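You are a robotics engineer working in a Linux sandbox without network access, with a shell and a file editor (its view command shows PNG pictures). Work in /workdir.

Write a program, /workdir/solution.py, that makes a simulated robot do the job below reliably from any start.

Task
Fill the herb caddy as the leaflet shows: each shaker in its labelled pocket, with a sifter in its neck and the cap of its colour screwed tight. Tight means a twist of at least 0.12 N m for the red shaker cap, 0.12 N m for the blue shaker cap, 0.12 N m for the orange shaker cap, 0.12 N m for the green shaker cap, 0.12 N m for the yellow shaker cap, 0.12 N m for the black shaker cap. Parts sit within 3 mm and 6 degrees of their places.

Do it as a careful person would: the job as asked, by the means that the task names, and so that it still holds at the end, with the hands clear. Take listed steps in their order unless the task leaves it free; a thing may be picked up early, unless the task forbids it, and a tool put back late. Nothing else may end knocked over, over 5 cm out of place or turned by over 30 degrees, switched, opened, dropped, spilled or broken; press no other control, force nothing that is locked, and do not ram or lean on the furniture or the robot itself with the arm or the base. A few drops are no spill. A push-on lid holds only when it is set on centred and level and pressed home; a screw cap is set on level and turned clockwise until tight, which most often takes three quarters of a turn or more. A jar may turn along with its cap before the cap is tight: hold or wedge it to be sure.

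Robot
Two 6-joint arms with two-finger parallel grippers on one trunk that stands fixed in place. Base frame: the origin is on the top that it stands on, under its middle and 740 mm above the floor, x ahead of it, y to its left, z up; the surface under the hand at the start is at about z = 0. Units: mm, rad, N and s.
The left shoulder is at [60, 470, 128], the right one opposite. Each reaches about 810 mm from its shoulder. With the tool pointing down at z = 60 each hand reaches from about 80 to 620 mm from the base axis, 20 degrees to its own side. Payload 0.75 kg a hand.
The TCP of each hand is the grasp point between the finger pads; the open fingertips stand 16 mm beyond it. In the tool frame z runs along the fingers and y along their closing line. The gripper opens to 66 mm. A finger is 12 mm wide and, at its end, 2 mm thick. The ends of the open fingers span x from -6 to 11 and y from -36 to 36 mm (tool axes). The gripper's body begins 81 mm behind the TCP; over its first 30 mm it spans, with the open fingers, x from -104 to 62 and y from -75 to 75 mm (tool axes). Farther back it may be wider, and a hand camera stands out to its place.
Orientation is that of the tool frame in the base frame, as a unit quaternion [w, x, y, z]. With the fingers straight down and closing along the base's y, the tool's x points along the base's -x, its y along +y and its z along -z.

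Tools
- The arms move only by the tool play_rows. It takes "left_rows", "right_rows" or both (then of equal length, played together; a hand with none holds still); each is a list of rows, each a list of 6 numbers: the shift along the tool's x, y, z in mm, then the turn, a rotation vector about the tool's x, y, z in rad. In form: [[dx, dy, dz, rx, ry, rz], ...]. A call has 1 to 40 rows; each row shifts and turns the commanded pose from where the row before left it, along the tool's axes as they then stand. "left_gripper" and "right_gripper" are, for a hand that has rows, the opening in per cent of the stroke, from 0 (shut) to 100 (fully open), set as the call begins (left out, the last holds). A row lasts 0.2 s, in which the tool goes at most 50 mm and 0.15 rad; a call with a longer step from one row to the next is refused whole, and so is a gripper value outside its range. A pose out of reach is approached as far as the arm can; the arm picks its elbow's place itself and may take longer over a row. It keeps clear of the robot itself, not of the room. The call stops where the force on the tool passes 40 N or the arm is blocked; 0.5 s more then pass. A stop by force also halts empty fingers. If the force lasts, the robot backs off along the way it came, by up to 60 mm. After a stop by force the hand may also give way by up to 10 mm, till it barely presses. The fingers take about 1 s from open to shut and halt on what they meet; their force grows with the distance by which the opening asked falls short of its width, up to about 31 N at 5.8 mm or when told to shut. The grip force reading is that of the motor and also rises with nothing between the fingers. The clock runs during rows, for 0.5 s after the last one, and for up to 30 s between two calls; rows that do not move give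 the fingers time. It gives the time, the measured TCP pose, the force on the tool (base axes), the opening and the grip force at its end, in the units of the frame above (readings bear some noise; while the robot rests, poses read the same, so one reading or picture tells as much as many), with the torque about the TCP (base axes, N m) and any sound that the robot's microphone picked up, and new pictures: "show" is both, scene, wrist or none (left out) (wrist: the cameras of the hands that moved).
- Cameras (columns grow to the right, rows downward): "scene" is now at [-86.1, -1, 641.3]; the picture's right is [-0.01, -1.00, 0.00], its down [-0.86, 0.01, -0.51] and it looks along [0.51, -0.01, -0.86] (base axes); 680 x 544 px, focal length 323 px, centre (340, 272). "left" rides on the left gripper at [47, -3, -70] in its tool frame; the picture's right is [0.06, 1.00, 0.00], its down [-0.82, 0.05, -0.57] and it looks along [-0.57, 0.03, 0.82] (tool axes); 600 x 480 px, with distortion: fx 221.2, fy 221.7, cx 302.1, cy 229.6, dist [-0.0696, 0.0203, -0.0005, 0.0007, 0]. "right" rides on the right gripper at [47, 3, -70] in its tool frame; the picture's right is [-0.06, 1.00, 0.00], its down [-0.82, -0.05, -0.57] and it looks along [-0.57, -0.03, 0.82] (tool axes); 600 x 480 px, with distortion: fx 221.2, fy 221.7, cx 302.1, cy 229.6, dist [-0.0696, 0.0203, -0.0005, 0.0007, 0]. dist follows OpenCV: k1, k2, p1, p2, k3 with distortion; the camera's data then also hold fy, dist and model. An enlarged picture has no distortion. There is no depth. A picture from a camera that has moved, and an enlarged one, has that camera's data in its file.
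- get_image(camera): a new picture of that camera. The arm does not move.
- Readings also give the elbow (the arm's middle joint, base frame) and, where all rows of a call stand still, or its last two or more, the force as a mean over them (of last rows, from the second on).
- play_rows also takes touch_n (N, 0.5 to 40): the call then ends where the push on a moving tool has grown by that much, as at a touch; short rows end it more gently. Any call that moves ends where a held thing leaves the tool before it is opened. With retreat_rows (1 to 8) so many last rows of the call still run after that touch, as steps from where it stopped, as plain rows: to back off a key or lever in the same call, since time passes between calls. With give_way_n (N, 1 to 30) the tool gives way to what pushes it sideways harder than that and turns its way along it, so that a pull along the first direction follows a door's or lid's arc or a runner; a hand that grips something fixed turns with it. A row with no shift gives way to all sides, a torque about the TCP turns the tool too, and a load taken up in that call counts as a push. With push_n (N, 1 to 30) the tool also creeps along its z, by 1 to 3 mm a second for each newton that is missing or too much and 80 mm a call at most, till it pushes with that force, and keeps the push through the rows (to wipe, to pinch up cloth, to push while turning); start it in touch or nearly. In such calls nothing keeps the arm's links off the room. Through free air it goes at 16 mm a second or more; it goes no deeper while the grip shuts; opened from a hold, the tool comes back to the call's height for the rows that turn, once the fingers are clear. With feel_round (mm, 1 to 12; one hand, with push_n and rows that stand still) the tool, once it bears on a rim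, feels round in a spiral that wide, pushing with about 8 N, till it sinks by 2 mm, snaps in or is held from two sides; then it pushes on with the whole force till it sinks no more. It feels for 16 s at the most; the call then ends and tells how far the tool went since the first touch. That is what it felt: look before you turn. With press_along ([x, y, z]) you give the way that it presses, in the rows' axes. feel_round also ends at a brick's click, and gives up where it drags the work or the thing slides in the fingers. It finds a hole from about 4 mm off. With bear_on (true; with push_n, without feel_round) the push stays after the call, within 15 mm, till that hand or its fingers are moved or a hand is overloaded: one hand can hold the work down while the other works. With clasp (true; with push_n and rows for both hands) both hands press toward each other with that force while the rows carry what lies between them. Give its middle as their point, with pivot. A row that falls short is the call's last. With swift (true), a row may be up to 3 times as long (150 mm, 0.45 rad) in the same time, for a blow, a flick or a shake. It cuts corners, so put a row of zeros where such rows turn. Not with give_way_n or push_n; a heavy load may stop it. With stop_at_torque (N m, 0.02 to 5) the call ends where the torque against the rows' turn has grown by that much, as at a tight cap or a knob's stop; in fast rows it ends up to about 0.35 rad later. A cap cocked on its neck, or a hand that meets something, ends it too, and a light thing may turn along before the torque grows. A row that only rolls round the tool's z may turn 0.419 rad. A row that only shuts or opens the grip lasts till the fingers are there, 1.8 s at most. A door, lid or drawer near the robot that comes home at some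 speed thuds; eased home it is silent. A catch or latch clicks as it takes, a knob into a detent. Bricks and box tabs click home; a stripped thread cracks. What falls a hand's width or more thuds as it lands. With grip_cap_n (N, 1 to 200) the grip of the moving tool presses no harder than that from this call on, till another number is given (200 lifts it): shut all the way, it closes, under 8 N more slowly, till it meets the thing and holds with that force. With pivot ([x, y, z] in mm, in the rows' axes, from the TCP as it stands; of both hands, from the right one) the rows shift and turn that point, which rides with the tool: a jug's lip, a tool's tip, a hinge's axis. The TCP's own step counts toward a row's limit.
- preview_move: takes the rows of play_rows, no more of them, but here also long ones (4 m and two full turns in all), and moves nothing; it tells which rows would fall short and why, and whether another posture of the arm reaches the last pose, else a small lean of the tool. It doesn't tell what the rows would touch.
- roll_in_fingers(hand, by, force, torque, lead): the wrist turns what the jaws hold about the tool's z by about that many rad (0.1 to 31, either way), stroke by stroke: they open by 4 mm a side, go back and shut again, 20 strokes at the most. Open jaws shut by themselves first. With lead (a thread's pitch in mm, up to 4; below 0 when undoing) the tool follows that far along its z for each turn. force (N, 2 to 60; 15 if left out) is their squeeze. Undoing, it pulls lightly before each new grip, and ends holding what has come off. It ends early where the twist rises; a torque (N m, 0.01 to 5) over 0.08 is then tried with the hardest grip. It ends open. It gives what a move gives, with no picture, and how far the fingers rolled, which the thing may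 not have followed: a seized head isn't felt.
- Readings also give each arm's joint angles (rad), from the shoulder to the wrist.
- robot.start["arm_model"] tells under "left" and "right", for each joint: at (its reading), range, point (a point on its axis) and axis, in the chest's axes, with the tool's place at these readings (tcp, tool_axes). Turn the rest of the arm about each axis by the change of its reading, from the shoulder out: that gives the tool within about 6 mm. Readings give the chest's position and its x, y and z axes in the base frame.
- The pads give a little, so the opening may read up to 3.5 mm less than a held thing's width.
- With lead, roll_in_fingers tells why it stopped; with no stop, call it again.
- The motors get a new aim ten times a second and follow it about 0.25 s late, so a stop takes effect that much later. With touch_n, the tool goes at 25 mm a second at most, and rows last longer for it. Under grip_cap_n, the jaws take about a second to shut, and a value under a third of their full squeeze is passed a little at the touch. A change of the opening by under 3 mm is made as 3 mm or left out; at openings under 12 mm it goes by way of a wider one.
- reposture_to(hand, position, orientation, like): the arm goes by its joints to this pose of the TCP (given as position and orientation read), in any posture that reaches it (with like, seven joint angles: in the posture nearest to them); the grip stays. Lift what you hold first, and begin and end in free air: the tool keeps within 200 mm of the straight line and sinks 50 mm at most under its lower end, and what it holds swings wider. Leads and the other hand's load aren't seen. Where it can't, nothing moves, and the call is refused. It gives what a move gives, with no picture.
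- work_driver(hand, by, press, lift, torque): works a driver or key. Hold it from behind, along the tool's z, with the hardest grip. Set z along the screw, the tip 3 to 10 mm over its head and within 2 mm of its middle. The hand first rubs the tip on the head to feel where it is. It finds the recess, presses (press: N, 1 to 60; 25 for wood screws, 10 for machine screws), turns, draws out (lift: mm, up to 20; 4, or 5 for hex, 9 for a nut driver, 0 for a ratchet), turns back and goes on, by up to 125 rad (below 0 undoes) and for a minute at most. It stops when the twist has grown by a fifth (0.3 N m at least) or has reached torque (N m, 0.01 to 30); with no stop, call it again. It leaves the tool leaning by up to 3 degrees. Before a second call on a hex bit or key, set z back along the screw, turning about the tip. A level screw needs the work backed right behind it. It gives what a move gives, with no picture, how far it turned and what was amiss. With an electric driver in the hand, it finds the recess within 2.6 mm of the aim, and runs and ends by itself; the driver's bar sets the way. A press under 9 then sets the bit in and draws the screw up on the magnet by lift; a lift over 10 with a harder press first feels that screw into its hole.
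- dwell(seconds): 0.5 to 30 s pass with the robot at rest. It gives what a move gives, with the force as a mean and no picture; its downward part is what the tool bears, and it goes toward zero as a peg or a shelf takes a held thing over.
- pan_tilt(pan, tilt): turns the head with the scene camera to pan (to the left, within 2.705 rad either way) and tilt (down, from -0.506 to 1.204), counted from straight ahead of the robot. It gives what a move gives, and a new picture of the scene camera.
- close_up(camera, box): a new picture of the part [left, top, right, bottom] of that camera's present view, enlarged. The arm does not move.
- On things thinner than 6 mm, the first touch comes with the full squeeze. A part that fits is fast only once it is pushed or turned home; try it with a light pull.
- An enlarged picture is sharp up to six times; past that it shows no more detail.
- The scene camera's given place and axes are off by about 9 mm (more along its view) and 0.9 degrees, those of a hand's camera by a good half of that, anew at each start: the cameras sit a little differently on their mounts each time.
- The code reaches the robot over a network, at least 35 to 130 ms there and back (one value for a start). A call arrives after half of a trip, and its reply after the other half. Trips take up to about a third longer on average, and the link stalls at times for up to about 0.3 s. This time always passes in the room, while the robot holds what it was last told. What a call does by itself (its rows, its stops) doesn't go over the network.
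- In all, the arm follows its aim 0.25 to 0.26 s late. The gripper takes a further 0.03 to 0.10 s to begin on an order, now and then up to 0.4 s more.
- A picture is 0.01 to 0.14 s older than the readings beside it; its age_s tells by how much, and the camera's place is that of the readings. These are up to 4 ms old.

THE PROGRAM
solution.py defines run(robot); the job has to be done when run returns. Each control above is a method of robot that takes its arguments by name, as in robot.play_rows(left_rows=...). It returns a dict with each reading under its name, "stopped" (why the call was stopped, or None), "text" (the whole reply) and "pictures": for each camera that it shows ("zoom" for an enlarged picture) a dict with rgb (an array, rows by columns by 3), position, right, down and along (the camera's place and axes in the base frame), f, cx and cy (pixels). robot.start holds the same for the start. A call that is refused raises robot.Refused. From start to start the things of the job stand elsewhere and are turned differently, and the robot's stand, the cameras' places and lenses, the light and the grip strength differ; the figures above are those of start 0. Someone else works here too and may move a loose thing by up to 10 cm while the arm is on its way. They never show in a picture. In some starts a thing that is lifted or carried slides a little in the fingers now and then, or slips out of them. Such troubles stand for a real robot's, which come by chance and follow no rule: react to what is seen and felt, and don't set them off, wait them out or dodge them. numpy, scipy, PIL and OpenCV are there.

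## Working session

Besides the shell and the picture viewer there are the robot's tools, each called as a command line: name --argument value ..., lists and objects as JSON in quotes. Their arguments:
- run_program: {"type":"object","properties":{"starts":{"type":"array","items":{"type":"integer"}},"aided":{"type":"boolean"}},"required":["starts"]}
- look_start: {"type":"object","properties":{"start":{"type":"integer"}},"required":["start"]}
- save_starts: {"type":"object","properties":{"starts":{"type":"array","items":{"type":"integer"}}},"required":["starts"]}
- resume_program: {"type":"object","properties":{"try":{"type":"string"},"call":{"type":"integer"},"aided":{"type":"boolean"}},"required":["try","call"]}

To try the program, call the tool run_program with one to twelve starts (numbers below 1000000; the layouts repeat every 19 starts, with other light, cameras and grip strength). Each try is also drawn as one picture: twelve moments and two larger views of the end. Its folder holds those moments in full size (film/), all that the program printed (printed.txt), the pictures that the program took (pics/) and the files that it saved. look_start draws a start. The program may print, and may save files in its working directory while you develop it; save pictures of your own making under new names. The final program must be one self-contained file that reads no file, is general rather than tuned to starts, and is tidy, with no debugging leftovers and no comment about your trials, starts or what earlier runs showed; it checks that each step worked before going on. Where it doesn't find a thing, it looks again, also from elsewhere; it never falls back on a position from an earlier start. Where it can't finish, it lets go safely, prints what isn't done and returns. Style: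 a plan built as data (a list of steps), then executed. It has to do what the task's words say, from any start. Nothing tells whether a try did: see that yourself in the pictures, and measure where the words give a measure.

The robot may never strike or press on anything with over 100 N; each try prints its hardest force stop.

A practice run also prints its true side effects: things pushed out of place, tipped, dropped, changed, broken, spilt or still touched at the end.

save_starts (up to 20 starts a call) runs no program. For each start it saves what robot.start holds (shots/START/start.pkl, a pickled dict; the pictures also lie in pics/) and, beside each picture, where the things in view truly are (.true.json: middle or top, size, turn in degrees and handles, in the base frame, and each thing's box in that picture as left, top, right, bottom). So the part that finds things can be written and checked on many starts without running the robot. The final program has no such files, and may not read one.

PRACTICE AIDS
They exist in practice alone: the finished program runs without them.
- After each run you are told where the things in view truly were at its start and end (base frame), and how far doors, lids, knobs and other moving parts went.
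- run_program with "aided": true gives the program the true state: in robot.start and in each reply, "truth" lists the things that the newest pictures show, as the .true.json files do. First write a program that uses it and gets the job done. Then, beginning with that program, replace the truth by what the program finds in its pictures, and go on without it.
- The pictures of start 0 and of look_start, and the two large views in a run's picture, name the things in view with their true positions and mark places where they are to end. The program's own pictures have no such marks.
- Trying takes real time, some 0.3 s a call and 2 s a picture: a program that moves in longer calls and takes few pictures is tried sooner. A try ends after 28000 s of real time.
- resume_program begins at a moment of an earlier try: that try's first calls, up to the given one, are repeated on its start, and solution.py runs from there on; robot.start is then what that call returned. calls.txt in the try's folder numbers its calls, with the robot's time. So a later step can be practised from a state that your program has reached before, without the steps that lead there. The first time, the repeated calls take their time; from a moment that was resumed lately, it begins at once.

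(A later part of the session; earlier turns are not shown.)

```bash
cd /workdir && cat src/p4_bench.py
```

```text
# ------------------------------------------------------------------ what stands where

Thing = namedtuple("Thing", "kind colour pose")
Post = namedtuple("Post", "place radius top")

ZONES = [((60, -250), (560, 250)), ((60, 90), (560, 530)), ((60, -530), (560, -90))]
PARKING, SAFE_HEIGHT, MARGIN, TRAY_RIM = np.array([300.0, 400.0, 220.0]), 132.0, 12.0, 16.0
# The views that calibrate an arm: distance, roll, lean outward and sideways.
CALIBRATION_VIEWS = [(190, 0, (0, 0)), (230, -0.9, (0, 0.25)), (200, -1.8, (0, 0)), (240, -2.6, (0.2, -0.2)),
                     (180, -0.3, (-0.2, -0.25)), (240, 0.8, (0.35, 0)), (190, 1.6, (0, 0.15)), (230, 2.6, (0, 0))]
# Where the left hand looks for what the head does not find; the right one does so on its own side.
LOOKOUTS = [(200, 90), (400, 90), (450, 280), (250, 280), (400, 460)]
# How far a pose may be from what is expected: a shift and a turn.
UNCALIBRATED = (30, 30, 15, 0.1, 0.1, 0.2)
FROM_AFAR = (8, 8, 2.5, 0.006, 0.006, 0.2)
STANDING = (8, 8, 2.5, 0.004, 0.004, 0.2)
LYING = (8, 8, 3.0, 0.05, 0.05, 0.2)
NEAR_BY = (3, 3, 0.7, 0.002, 0.002, 0.02)
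IN_POCKET = (0.8, 0.8, 0.4, 0.004, 0.004, 0.04)
IN_HAND = (3, 3, 3, 0.02, 0.02, 0.1)
FALLEN = (8, 8, 8, 0.25, 0.25, 0.25)
FALLEN_AFAR = (4, 4, 4, 0.1, 0.1, 0.1)


def bodies_of(things):
    return [carried(thing.pose, body_of(thing.kind)) for thing in things]


def place_of(thing):
    return middle_of(thing.kind, thing.pose)


def doubt_of(thing):
    """How far a loose thing may be from where it was last seen."""
    if slant_of(thing.pose) > LEANING:
        return FALLEN
    return STANDING if slant_of(thing.pose) < 0.04 else LYING


def pitch_of(seat):
    """How far a held thing's top is turned from the wrist towards the hand's camera."""
    return float(np.arctan2(seat[0, 2], -seat[2, 2]))


def askew(held):
    return abs(pitch_of(held.pose)) > 0.15


def fingers_on(arm, kind):
    """Whether the shut fingers stand as far apart as such a thing is wide."""
    return abs(arm.opening + 1.5 - KINDS[kind].width) < 4


def on_table(T):
    return standing(at_height(T[:3, 3], 0), yaw_of(T))


class Bench:
    """The arms, and what is known of the things on the table."""

    def __init__(self, robot):
        self.robot = robot
        self.arms = [Arm(robot, side) for side in ("right", "left")]
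        self.levelling = None
        self.overview = None
        self.caddy = None
        self.loose = []
        self.seated = {}
        self.mistaken = []
        self.bumps = []
        self.balked = []
        self.calibration_views = deque(CALIBRATION_VIEWS)

    def nearer_arm(self, place):
        return min(self.arms, key=lambda arm: arm.chain.radius(place))

    # -- looking from the head

    def park(self, arm):
        place = PARKING * arm.mirror
        if np.linalg.norm(arm.tool[:3, 3] - place) > 25:
            arm.travel(pointing_down(place, bearing(place - arm.chain.shoulder)), 180)

    def use(self, arm):
        """Gets the other arm out of this one's way."""
        for other in self.arms:
            if other is not arm:
                self.park(other)
        return arm

    def scene(self, zone=None):
        """A picture of the scene camera, or a close-up of a zone of the table."""
        if zone is None:
            picture = self.robot.get_image(camera="scene")["pictures"]["scene"]
        else:
            box = self.overview.box_round(at_height(grid(*zip(*zone)), 20))
            picture = self.robot.close_up(camera="scene", box=box)["pictures"]["zoom"]
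        gains = balance_of(picture["rgb"])
        levelling = np.eye(4) if self.levelling is None else self.levelling
        return View(picture, levelling @ camera_pose(picture), np.ones(3) if gains is None else gains)

    def survey(self):
        """Finds the caddy and all loose things anew, with both arms out of the way."""
        for arm in sorted(self.arms, key=lambda arm: abs(arm.tool[1, 3])):
            self.park(arm)
        self.overview = self.scene()
        views = [self.scene(ZONES[0])]
        if not self.seated:
            self.sight_caddy(views[0])
        views += [self.scene(zone) for zone in ZONES[1:]]
        self.loose = []
        self.gather([(view, *zone, 2.0) for view, zone in zip(views, ZONES)], FROM_AFAR, FALLEN_AFAR, self.mistaken)

    def missing(self):
        """The parts that are neither known on the table, nor in a hand, nor in their places."""
        known = [thing[:2] for thing in self.loose + self.things_in_caddy() + [arm.held for arm in self.arms if arm.held]]
        parts = [(kind, colour) for kind in ("shaker", "cap") for colour in POCKETS if (kind, colour) not in known]
        return parts + [("sifter", None)] * (sum(kind == "sifter" for kind, _ in known) < len(POCKETS))

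    def gather(self, sights, upright, fallen, mistaken=()):
        """Notes the missing parts that some views show, each given with two corners and a floor.

        The plainly upright ones come first; any others are then sought in what is left of the views.
        """
        def fits(finder, part, doubt, hidden):
            return [fit for view, low, high, floor in sights
                    for fit in finder(view.without(body for body in bodies_of(hidden) if floor < 50 or body[:, 2].max() > floor + 15),
                                      *part, low, high, doubt, floor)]

        def note(part, fits):
            for fit in sorted(fits, key=lambda fit: -backing(fit) * (1.2 if slant_of(fit.pose) < 0.04 else 1)):
                thing = Thing(*part, fit.pose)
                taken = self.loose + [other for other in self.things_in_caddy() if other.kind == thing.kind]
                taken += [other for other in mistaken if other[:2] == part]
                if (part in self.missing() and self.can_lie(thing)
                        and all(np.linalg.norm(place_of(thing) - place_of(other)) > 22 for other in taken)):
                    self.loose.append(thing)

        standing_fits = {part: fits(find, part, upright, self.things_in_caddy()) for part in self.missing()}
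        for part, found in standing_fits.items():
            note(part, [fit for fit in found if fit.seen > 0.7])
        for part in self.missing():
            note(part, standing_fits[part] + fits(find_fallen, part, fallen, self.things_in_caddy() + self.loose))

    def can_lie(self, thing):
        """Whether a thing at this pose would be clear of the table, the caddy's body and the robot."""
        place, floor = place_of(thing), POCKET_FLOOR if self.caddy_gap(place_of(thing)) < 0 else 0
        return (bottom_of(thing.kind, thing.pose) > floor - 6
                and all(apart(place, post.place) > post.radius for post in self.own_posts()))

    def forget(self, thing):
        self.loose = [other for other in self.loose if other is not thing]

    def sight_caddy(self, view):
        """Finds the empty caddy; the first time, its level top sets the scene camera straight."""
        first = self.levelling is None
        fits = find(view, "caddy", None, *ZONES[0], (30, 30, 12, 0.02, 0.02, 0.2) if first else STANDING, 0.0)
        if not fits:
            raise Trouble("the caddy is not to be seen")
        seen = fits[0].pose
        if first:
            eye = view.camera[:3, 3]
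            rotation = turn(yaw_of(seen) * UP) @ seen[:3, :3].T
            levelling = pose(rotation, eye - rotation @ eye)
            self.levelling = shifted(levelling, -(levelling @ seen)[2, 3] * UP)
            seen = self.levelling @ seen
            for each in (view, self.overview):
                each.camera = self.levelling @ each.camera
        self.caddy = on_table(seen)

    # -- looking from the hand

    def calibrate(self, side):
        """Learns the errors of an arm's readings from the caddy's labels, seen from several sides."""
        arm = self.use(next(arm for arm in self.arms if arm.side == side))
        chain, sightings, missed = arm.chain, [], 0
        for view in list(self.calibration_views):
            arm.travel(chain.looking_at(self.caddy[:3, 3] + CADDY_TOP * UP, *view), SAFE_HEIGHT)
            view, errors = arm.look(), chain.errors
            fit = find_near(view, "caddy", None, self.caddy, 50, UNCALIBRATED)
            sighting = fit and (arm.joints, inverse(view.camera) @ fit.pose, fit.firmness)
            if fit and chain.fit_errors([*sightings, sighting], self.caddy) < 6:
                sightings.append(sighting)
            else:
                chain.errors, missed = errors, missed + 1
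            if missed > 2:
                chain.errors = np.zeros_like(errors)
                self.calibration_views.rotate(-2)
                raise Trouble(f"the {arm.side} hand does not see the caddy where it was")

    def search(self):
        """Looks into the caddy and over the table with the hands' cameras for what the head does not find."""
        lookouts = [(self.nearer_arm(self.caddy[:3, 3]), self.caddy[:3, 3], (POCKET_FLOOR, CADDY_TOP, POCKET_FLOOR + NECK))]
        lookouts += [(arm, at_height(place, 0) * arm.mirror, (2.0,)) for arm in self.arms for place in LOOKOUTS]
        for roll in (0, 2):
            for arm, place, floors in lookouts:
                if self.missing():
                    self.use(arm).travel(arm.chain.looking_at(place, 300, roll), 180)
                    view = self.towards(arm, arm.look(place + 140 * heading(np.arange(8) * np.pi / 4)), place, [])
                    self.gather([(view, place[:2] - 130, place[:2] + 130, floor) for floor in floors], LYING, FALLEN)

    def towards(self, arm, view, place, things=None):
        """The view, masked where a held thing, or a thing nearer than this place, is in the way."""
        eye = view.camera[:3, 3]
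        if things is None:
            things = [thing for thing in self.loose + self.things_in_caddy()
                      if 25 < apart(place_of(thing), place) and apart(place_of(thing), eye) < apart(place, eye)]
        held = [arm.held._replace(pose=arm.tool @ arm.held.pose)] if arm.held else []
        return view.without(bodies_of(things + held))

    def examine(self, arm, thing):
        """A thing as the hand's camera finds it near its known place, however it lies, and the view of it."""
        kind, colour, T = thing
        place = place_of(thing)
        view = self.towards(arm, arm.look(place + 55 * heading(np.arange(8) * np.pi / 4)), place)
        stood, floor = slant_of(T) < 0.04, bottom_of(kind, T)
        fit = find_tipped(view, kind, colour, T if stood else standing(at_height(place, floor)), 20, STANDING)
        stands = fit and slant_of(fit.pose) < 0.04 and fit.seen >= CLEARLY_SEEN[kind]
        if not (stood and {"shaker": fit, "sifter": stands, "cap": False}[kind]):
            others = find_fallen(view, kind, colour, place[:2] - 30, place[:2] + 30, FALLEN, floor)
            others = [other for other in others if not stands or slant_of(other.pose) > 1]
            if others and (fit is None or backing(others[0]) > 1.1 * backing(fit)):
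                fit = others[0]
        if fit is None:
            self.mistaken.append(thing)
            raise Trouble(f"the {kind} is not where it was")
        return thing._replace(pose=fit.pose), view

    def sight(self, arm, thing, within, doubt):
        """A thing as a close-up of the hand's camera shows it within some mm of its known pose, or None."""
        view = arm.look(carried(thing.pose, (1 + within / 20) * body_of(thing.kind) * [1, 1, 0.8]))
        fit = find_tipped(self.towards(arm, view, place_of(thing)), *thing, within, doubt)
        return fit and thing._replace(pose=fit.pose)

    def fit_caddy(self, arm, view, guess, doubt):
        """The caddy's pose as the hand sees it between the things in it, or None."""
        view = self.towards(arm, view, guess[:3, 3], self.loose + self.things_in_caddy(guess))
        fit = fit_outline(view, "caddy", None, guess, doubt, (6, 4, 3, 2, 1.2, 0.8))
        return fit.pose if fit.seen >= LEAST_SEEN["caddy"] and fit.count >= 30 else None

    def check_caddy(self, arm):
        """Corrects the caddy's pose to what this hand sees; if it has gone, seeks it from higher up."""
        seen = self.fit_caddy(arm, arm.look(), on_table(self.caddy), NEAR_BY)
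        if seen is None:
            self.seek_caddy(arm)
            raise Trouble("the caddy was not where it had been")
        self.caddy = seen

    def seek_caddy(self, arm):
        place = self.caddy[:3, 3]
        for roll in (0, 1.5, -1.5):
            arm.travel(arm.chain.looking_at(place, 310, roll), 180)
            view = arm.look()
            for rough in spot_caddy(view, None, place[:2] - 120, place[:2] + 120, 0.0):
                seen = self.fit_caddy(arm, view, rough, STANDING)
                if seen is not None:
                    self.caddy = seen
                    return

    def check_held(self, arm):
        """Measures how the held thing sits in the fingers; False if it is felt there but not made out."""
        kind, colour, seat = arm.held
        if not fingers_on(arm, kind):
            raise Trouble(f"the {kind} has left the fingers")
        view = arm.look(carried(arm.tool @ seat, 1.25 * body_of(kind)))
        for doubt in (IN_HAND, FALLEN)[askew(arm.held):]:
            fit = find_tipped(view, kind, colour, arm.tool @ seat, 8, doubt)
            if fit is not None:
                arm.held = Thing(kind, colour, inverse(arm.tool) @ fit.pose)
                return True
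        return False

    # -- room

    def things_in_caddy(self, caddy=None):
        caddy = self.caddy if caddy is None else caddy
        return [Thing(kind, colour, caddy @ seat) for (kind, colour), seat in self.seated.items()]

    def pocket(self, colour):
        return self.caddy @ standing((*POCKETS[colour], POCKET_FLOOR))

    def caddy_gap(self, points):
        """How far points are from the caddy, seen from above; below zero within it."""
        beyond = np.abs(carried(inverse(self.caddy), points)[..., :2]) - CADDY_HALF
        return np.linalg.norm(np.maximum(beyond, 0), axis=-1) + np.minimum(beyond.max(-1), 0)

    def own_posts(self):
        """Upright cylinders round the robot's mast and the feet of its arms."""
        feet = [Post(arm.chain.shoulder, *size) for arm in self.arms for size in ((80, 180), (112, 22))]
        return [Post((0, 0), 35, 700), Post((0, 0), 62, 20), *feet]

    def posts(self):
        """Upright cylinders round all that stands on the table."""
        posts = self.own_posts() + self.bumps
        things = self.loose + self.things_in_caddy()
        for thing, body in zip(things, bodies_of(things)):
            posts.append(Post(place_of(thing), apart(body, place_of(thing)).max(), body[:, 2].max()))
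        return posts

    def clearance(self, points, but):
        """The least gap between these points and all things except the ones at one place."""
        gaps = [np.maximum(self.caddy_gap(points), points[:, 2] - CADDY_TOP)]
        gaps += [np.maximum(apart(points, post.place) - post.radius, points[:, 2] - post.top)
                 for post in self.posts() if but is None or apart(post.place, but) > 15]
        return float(np.min(gaps))

    def headroom(self, arm, places):
        """How high the TCP has to be at each place for the hand and its load to pass over all there."""
        rings = [(np.hypot(*arm.load[:, :2].T).max(), arm.load[:, 2].max())]
        rings += [(np.hypot(x, y), z) for x, y, z in hand(arm.opening) if y >= 0]
        anywhere = max([TRAY_RIM] + [KINDS[kind].top + 4 for kind, _ in self.missing()])
        tops = [(self.caddy_gap(places), CADDY_TOP), (np.zeros(len(places)), anywhere)]
        tops += [(apart(places, post.place) - post.radius, post.top) for post in self.posts()]
        return MARGIN + np.max([np.where(gap < radius + MARGIN, top + depth, 0)
                                for gap, top in tops for radius, depth in rings], 0)

    def bare(self, points):
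        """Whether the last survey showed bare table at each of these points."""
        return self.overview.share("table", points) > 0.4

    def open_table(self, points):
        """How far each point is from the nearest spot that is not bare table, such as a tray's rim."""
        corner, cell = np.array([-120, -600]), 4
        spots = at_height(grid(np.arange(corner[0], 600, cell), np.arange(corner[1], 600, cell)), 0)
        bare = cv2.medianBlur((self.bare(spots) & self.bare(spots + TRAY_RIM * UP)).astype(np.uint8), 3)
        gaps = cell * cv2.distanceTransform(np.pad(bare, 1), cv2.DIST_L2, 5)[1:-1, 1:-1]
        i, j = np.moveaxis(np.clip(np.round((points[..., :2] - corner) / cell), 0, np.array(bare.shape) - 1), -1, 0)
        return gaps[i.astype(int), j.astype(int)]
```

```bash
cd /workdir && cat src/p5_work.py
```

```text
# ------------------------------------------------------------------ handling

# How an upright thing is taken: the TCP's height over its foot, its axis along the tool's x, and the
# open gap.  A fallen one is pinched at the height of its waist, which then lies this deep in the tool.
Grasp = namedtuple("Grasp", "height ahead opening waist depth")
GRASPS = {"shaker": Grasp(58.0, 3.0, 60.0, 48.0, 6.0), "sifter": Grasp(23.5, 3.0, 47.0, 10.0, 12.0),
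          "cap": Grasp(21.0, 0.0, 56.0, 12.0, 8.0)}
# How near to its shoulder's axis, and how far from it, an upright hand can pick.
FOOT_ROOM, PICKING_REACH = 150.0, 566.0
# How far the tool leans about its closing line to turn a thing: camera down, and camera up.
SWING = (-0.87, 0.70)


def leaning(yaw, lean):
    """The axes of a tool whose wrist is leant from the vertical towards its heading."""
    return turn(yaw * UP) @ turn([0, lean, 0]) @ DOWN


def pinch_of(thing, yaw, lean=0.0):
    """The tool pose that takes a fallen thing, with the fingertips just clear of what it lies on."""
    grasp, axes = GRASPS[thing.kind], leaning(yaw, lean)
    tool = pose(axes, carried(thing.pose, grasp.waist * UP) - axes @ [3, 0, grasp.depth])
    tips = carried(tool, [(x, 0, TIP) for x in (-4, 10)])
    return shifted(tool, max(bottom_of(thing.kind, thing.pose) + 1.5 - tips[:, 2].min(), 0) * UP)


def grasp_of(arm, thing, yaw):
    """The tool pose, of this heading, that takes a thing; near the arm's own foot the wrist leans away."""
    place, grasp, own = place_of(thing), GRASPS[thing.kind], yaw - yaw_of(thing.pose)
    lean = 0.3 * ramp(FOOT_ROOM + 22 - arm.chain.radius(place), 0, 45) * np.cos(arm.chain.roll_for(place, yaw))
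    if slant_of(thing.pose) > LEANING:
        return pinch_of(thing, yaw, lean)
    upright = thing.pose @ pointing_down(grasp.ahead * heading(own) + grasp.height * UP, own)
    return upright @ about(np.array([grasp.ahead, 0, TIP - 4]), turn([0, lean, 0]))


def yaws_for(kind, T):
    """The headings from which a thing of this kind and pose can be held."""
    if slant_of(T) > LEANING and tilt_of(T) > 0.2:
        return bearing(T[:3, 2]) + np.array([0, np.pi])
    return yaw_of(T) + np.arange(0, 2 * np.pi - 0.01, np.pi / 2 if kind == "shaker" else np.pi / 12)


def squared(kind, seat):
    """How a thing sits in the tool once the pads have centred it and turned it to lie flat between them."""
    axes = turn([0, -pitch_of(seat), 0]) @ DOWN
    twist = yaw_of(pose(axes.T) @ seat)
    twist -= wrapped(twist, np.pi / 2) if kind == "shaker" else 0
    waist = GRASPS[kind].waist * UP
    return pose(axes @ turn(twist * UP), carried(seat, waist) * [1, 0, 1] - axes @ waist)


def unevenness(view, thing, yaw):
    """How strong the edges are where the fingertips would come down: a tray's rim shows so."""
    across, along = heading(yaw + np.pi / 2), heading(yaw)
    spots = grid([*range(-32, -21, 2), *range(22, 33, 2)], range(-12, 9, 2))
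    points = at_height(place_of(thing), bottom_of(thing.kind, thing.pose) + 9) + spots[..., :1] * across + spots[..., 1:] * along
    grey = np.log(view.sample(view.pixels(points)).mean(-1) + 10)
    change = [np.abs(np.diff(part, axis=axis))[np.delete(seen, 0, axis) & np.delete(seen, -1, axis)]
              for part, seen in zip(np.split(grey, 2), np.split(view.shows(points), 2)) for axis in (0, 1)]
    return float(np.mean(np.append(ramp(np.concatenate(change), 0.06, 0.2), 0.1)))


class Hands(Bench):
    """Takes things up and puts them down."""

    def merit(self, arm, tool, opening, place):
        """How good a tool pose is to work in: clear of things and of the arm's own foot, and easy on the wrist."""
        roll = abs(arm.chain.roll_for(place, yaw_of(tool)))
        points = carried(tool, hand(opening))
        ahead = max(points[:, 0].max() - 500, 0)
        cramped = max(FOOT_ROOM + 35 * min(roll, 1) - arm.chain.radius(place), 0)
        balked = sum(apart(tool[:3, 3], other[:3, 3]) < 15 and abs(wrapped(yaw_of(tool) - yaw_of(other))) < 0.4
                     for other in self.balked)
        return (min(self.clearance(points, place), 12) - roll - 100 * (roll > FULL_ROLL)
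                - 3 * cramped - 0.1 * ahead - 40 * balked)

    def best_yaw(self, arm, thing, view=None):
        def merit(yaw):
            rough = unevenness(view, thing, yaw) if view and thing.kind != "shaker" else 0
            return self.merit(arm, grasp_of(arm, thing, yaw), GRASPS[thing.kind].opening, place_of(thing)) - 60 * rough

        return max(yaws_for(thing.kind, thing.pose), key=merit)

    def shut_on(self, arm, thing, tool):
        """Shuts the fingers on a thing at this tool pose; gives the thing as it then sits in the tool."""
        self.balked.append(tool)
        arm.move(tool, speed=12)
        if arm.tool[2, 3] > tool[2, 3] + 7:
            raise Trouble(f"something is in the way to the {thing.kind}")
        arm.settle(tool, level=1.5, upright=0.8 if thing.kind == "sifter" else 1.5)
        seat = squared(thing.kind, inverse(arm.tool) @ thing.pose)
        arm.grip(0)
        if not fingers_on(arm, thing.kind):
            raise Trouble(f"the fingers did not close on the {thing.kind}")
        self.balked.pop()
        return thing._replace(pose=seat)

    def close_on(self, arm, thing, yaw):
        """Takes a last close look at a thing from just above it, goes down and shuts the fingers."""
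        tool = grasp_of(arm, thing, yaw)
        top = carried(inverse(tool) @ thing.pose, body_of(thing.kind))[:, 2].min()
        arm.travel(tool @ pose(None, (top - TIP - 8) * UP), SAFE_HEIGHT, GRASPS[thing.kind].opening)
        thing = self.sight(arm, thing, 8, doubt_of(thing))
        if thing is None:
            raise Trouble("the part has gone from under the hand")
        if thing.kind == "shaker" or slant_of(thing.pose) > LEANING:
            yaw = min(yaws_for(thing.kind, thing.pose), key=lambda other: abs(wrapped(other - yaw)))
        tool = grasp_of(arm, thing, yaw)
        miss = carried(inverse(tool), arm.tool[:3, 3])
        if np.hypot(*miss[:2]) > 2.5:
            arm.settle(tool @ pose(None, miss[2] * UP), level=1.5, upright=2.5, tries=3)
        return self.shut_on(arm, thing, tool)

    def pick(self, arm, thing):
        tool = grasp_of(arm, thing, self.best_yaw(self.use(arm), thing))
        back = max(SAFE_HEIGHT - tool[2, 3], 60) / -tool[2, 2]
        arm.travel(tool @ pose(None, -back * UP), SAFE_HEIGHT, GRASPS[thing.kind].opening)
        self.forget(thing)
        thing, view = self.examine(arm, thing)
        arm.held = self.close_on(arm, thing, self.best_yaw(arm, thing, view))
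        arm.move(arm.tool @ pose(None, -15 * UP), speed=12)

    def holding(self, arm, place, yaw, above=0.0):
        """The tool pose, of about this heading, in which the held thing stands at a pose or above it."""
        twist = yaw - yaw_of(place @ inverse(arm.held.pose))
        if arm.held.kind == "shaker":
            twist -= wrapped(twist, np.pi / 2)
        tool = place @ standing(above * UP, twist) @ inverse(arm.held.pose)
        return arm.chain.within_reach(tool, arm.held.pose[:3, 3])

    def bring(self, arm, target):
        """Takes the lowest way to a tool pose: whatever slips from the fingers should not fall far."""
        chain, ends, depth = arm.chain, np.array([arm.tool[:3, 3], target[:3, 3]]), arm.load[:, 2].max()
        detours = np.vstack([np.zeros(3), 75 * heading(np.arange(12) * np.pi / 6)])
        routes = []
        for first in ends[0] + detours:
            for last in ends[1] + detours:
                corners = np.array([ends[0], first, last, ends[1]])
                along = np.r_[0, np.cumsum(apart(corners[1:], corners[:-1]))]
                marks = np.linspace(0, along[-1], int(along[-1] / 12) + 2)
                places = np.stack([np.interp(marks, along, part) for part in corners.T], 1)
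                radii = chain.radius(places)
                if (places[:, 0].max() < ends[:, 0].max() + 10 and radii.max() < max(PICKING_REACH, *radii[[0, -1]]) + 1
                        and radii.min() > min(200, *radii[[0, -1]]) - 1):
                    routes.append(places)
        heights = np.split(self.headroom(arm, np.vstack(routes)), np.cumsum([len(places) for places in routes])[:-1])
        places, heights = min(zip(routes, heights), key=lambda pair: np.sum((pair[1] - depth + 20) ** 2))
        heights = np.minimum(heights, SAFE_HEIGHT - TIP + depth)
        heights[-1] = max(heights[-1], target[2, 3])
        steps = np.abs(np.arange(len(places)) - np.arange(len(places))[:, None])
        places[:, 2] = np.max(heights - 14 * np.maximum(steps - 1, 0), 1)
        attitudes = np.linspace(chain.polar(arm.tool)[3:], chain.polar(target)[3:], len(places))
        route = [chain.from_polar(np.r_[chain.polar(pose(DOWN, place))[:3], attitude])
                 for place, attitude in zip(places, attitudes)]
        arm.regain_aim()
        arm.move(route[0], *route[1:-1:2], route[-1], target, speed=35)

    def carry(self, arm, place, above, outward=None):
        """Brings the held thing over a pose, its camera looking `outward` if it can; gives the heading."""
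        def merit(yaw):
            facing_out = 0 if outward is None else 3 * np.cos(yaw - bearing(outward))
            return self.merit(arm, self.holding(arm, place, yaw), arm.opening + 10, place[:3, 3]) + facing_out

        yaw = max(yaws_for(arm.held.kind, place), key=merit)
        self.bring(arm, self.holding(arm, place, yaw, above))
        return yaw

    def let_go(self, arm, by=13):
        """Opens the fingers and draws them straight up."""
        arm.held = None
        if not arm.lost:
            arm.relax()
        arm.grip(min(arm.opening + by, STROKE))
        arm.move(raised(arm.tool, SAFE_HEIGHT), speed=25, free=False)

    def free_places(self, arms):
        """Places on the bare table that these arms reach, and how much room there is round each."""
        places = at_height(grid(np.arange(15, 420, 5), np.arange(-400, 401, 5)).reshape(-1, 2), 0)
        reach = np.array([arm.chain.radius(places) for arm in arms])
        open_table = self.open_table(places)
        room = [self.caddy_gap(places) - 55, open_table - 45, np.full(len(places), 20)]
        room += [apart(places, post.place) - post.radius - (115 if post.top > 120 else 55) for post in self.posts()]
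        room = np.min(room, 0) - 0.05 * np.abs(reach.max(0) - 400)
        fit = (open_table > 32) & (reach.max(0) < PICKING_REACH) & (room > -45)
        if not fit.any():
            raise Trouble("there is no free place on the table")
        return places[fit], room[fit]

    def touch_down(self, arm, tool):
        """Lowers the held thing from above a tool pose in which it rests on the table; gives it as it lies."""
        arm.move(shifted(tool, 4 * UP), speed=8, free=False)
        if arm.tool[2, 3] < tool[2, 3] + 10:
            arm.move(shifted(tool, -3 * UP), speed=3, free=False)
        thing = arm.held._replace(pose=arm.tool @ arm.held.pose)
        if arm.tool[2, 3] > tool[2, 3] + 6:
            self.bumps.append(Post(place_of(thing), 10, TRAY_RIM))
            raise Trouble("the table is not free there")
        return thing._replace(pose=shifted(thing.pose, -bottom_of(thing.kind, thing.pose) * UP))

    def set_down(self, arm, arms):
        """Stands the held thing on the table, if it can where all these arms reach it."""
        if abs(pitch_of(self.use(arm).held.pose)) > LEANING:
            thing = self.stand_up(arm)
        else:
            places, room = self.free_places(arms)
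            place = standing(places[room.argmax()])
            yaw = self.carry(arm, place, 22)
            self.check_held(arm)
            thing = self.touch_down(arm, self.holding(arm, place, yaw))
        self.loose.append(thing._replace(pose=on_table(thing.pose)))
        self.let_go(arm)
        return self.loose[-1]

    def turning_place(self, arm):
        """A free place, and a heading square to the arm, at which the hand has room to lean both ways."""
        swung = np.vstack([carried(pose(leaning(0, lean), 20 * UP), hand(STROKE)) for lean in (*SWING, 0)]
                          + [at_height(grid((-45, 0, 45), (-22, 22)).reshape(-1, 2), 0)])
        places = self.free_places([arm])[0]
        places = places[(places[:, :2] % 15 == 0).all(1) & (np.abs(arm.chain.radius(places) - 370) < 140)]
        choices = [(place, bearing(place - arm.chain.shoulder) + side * np.pi / 2) for place in places for side in (-1, 1)]
        if not choices:
            raise Trouble("there is no room to turn a thing over")
        sweeps = np.array([carried(standing(*choice), swung) for choice in choices])
        room = np.minimum(np.maximum(self.open_table(sweeps), sweeps[..., 2] - TRAY_RIM + 15).min(1), 25)
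        room += [min(self.clearance(sweep, None), 40) for sweep in sweeps]
        return choices[np.argmax(room - 0.02 * apart(sweeps.mean(1), arm.tool[:3, 3]))]

    def stand_up(self, arm):
        """Turns a thing that is held askew upright: lays it down, leans the hand and grips it anew, as often as need be."""
        place, yaw = self.turning_place(arm)
        kind = arm.held.kind

        def resting_tool(lean, above=0.0):
            return resting(kind, leaning(yaw, lean) @ arm.held.pose[:3, :3], place, above) @ inverse(arm.held.pose)

        self.bring(arm, resting_tool(0, 20))
        gripped = 0.0
        for _ in range(4):
            self.check_held(arm)
            pitch = wrapped(pitch_of(arm.held.pose) - 0.3) + 0.3
            quarters = min(range(-2, 3), key=lambda count: (max(abs(pitch - count * np.pi / 2 - np.mean(SWING)), 1.0), abs(count)))
            lean = pitch - quarters * np.pi / 2
            arm.move(*[resting_tool(step, 14) for step in np.linspace(gripped, lean, 5)], speed=15)
            thing = self.touch_down(arm, resting_tool(lean))
            if quarters == 0:
                return thing
            arm.held, gripped = None, SWING[quarters < 0]
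            arm.relax()
            arm.grip(arm.opening + 7)
            swing = [pinch_of(thing, yaw, step) for step in np.linspace(lean, gripped, 5)]
            arm.move(*[shifted(tool, 3 * UP) for tool in swing], speed=15, free=False)
            arm.held = self.shut_on(arm, thing, swing[-1])
            arm.move(shifted(arm.tool, 14 * UP), speed=10)
        raise Trouble(f"the {kind} cannot be stood up")
```

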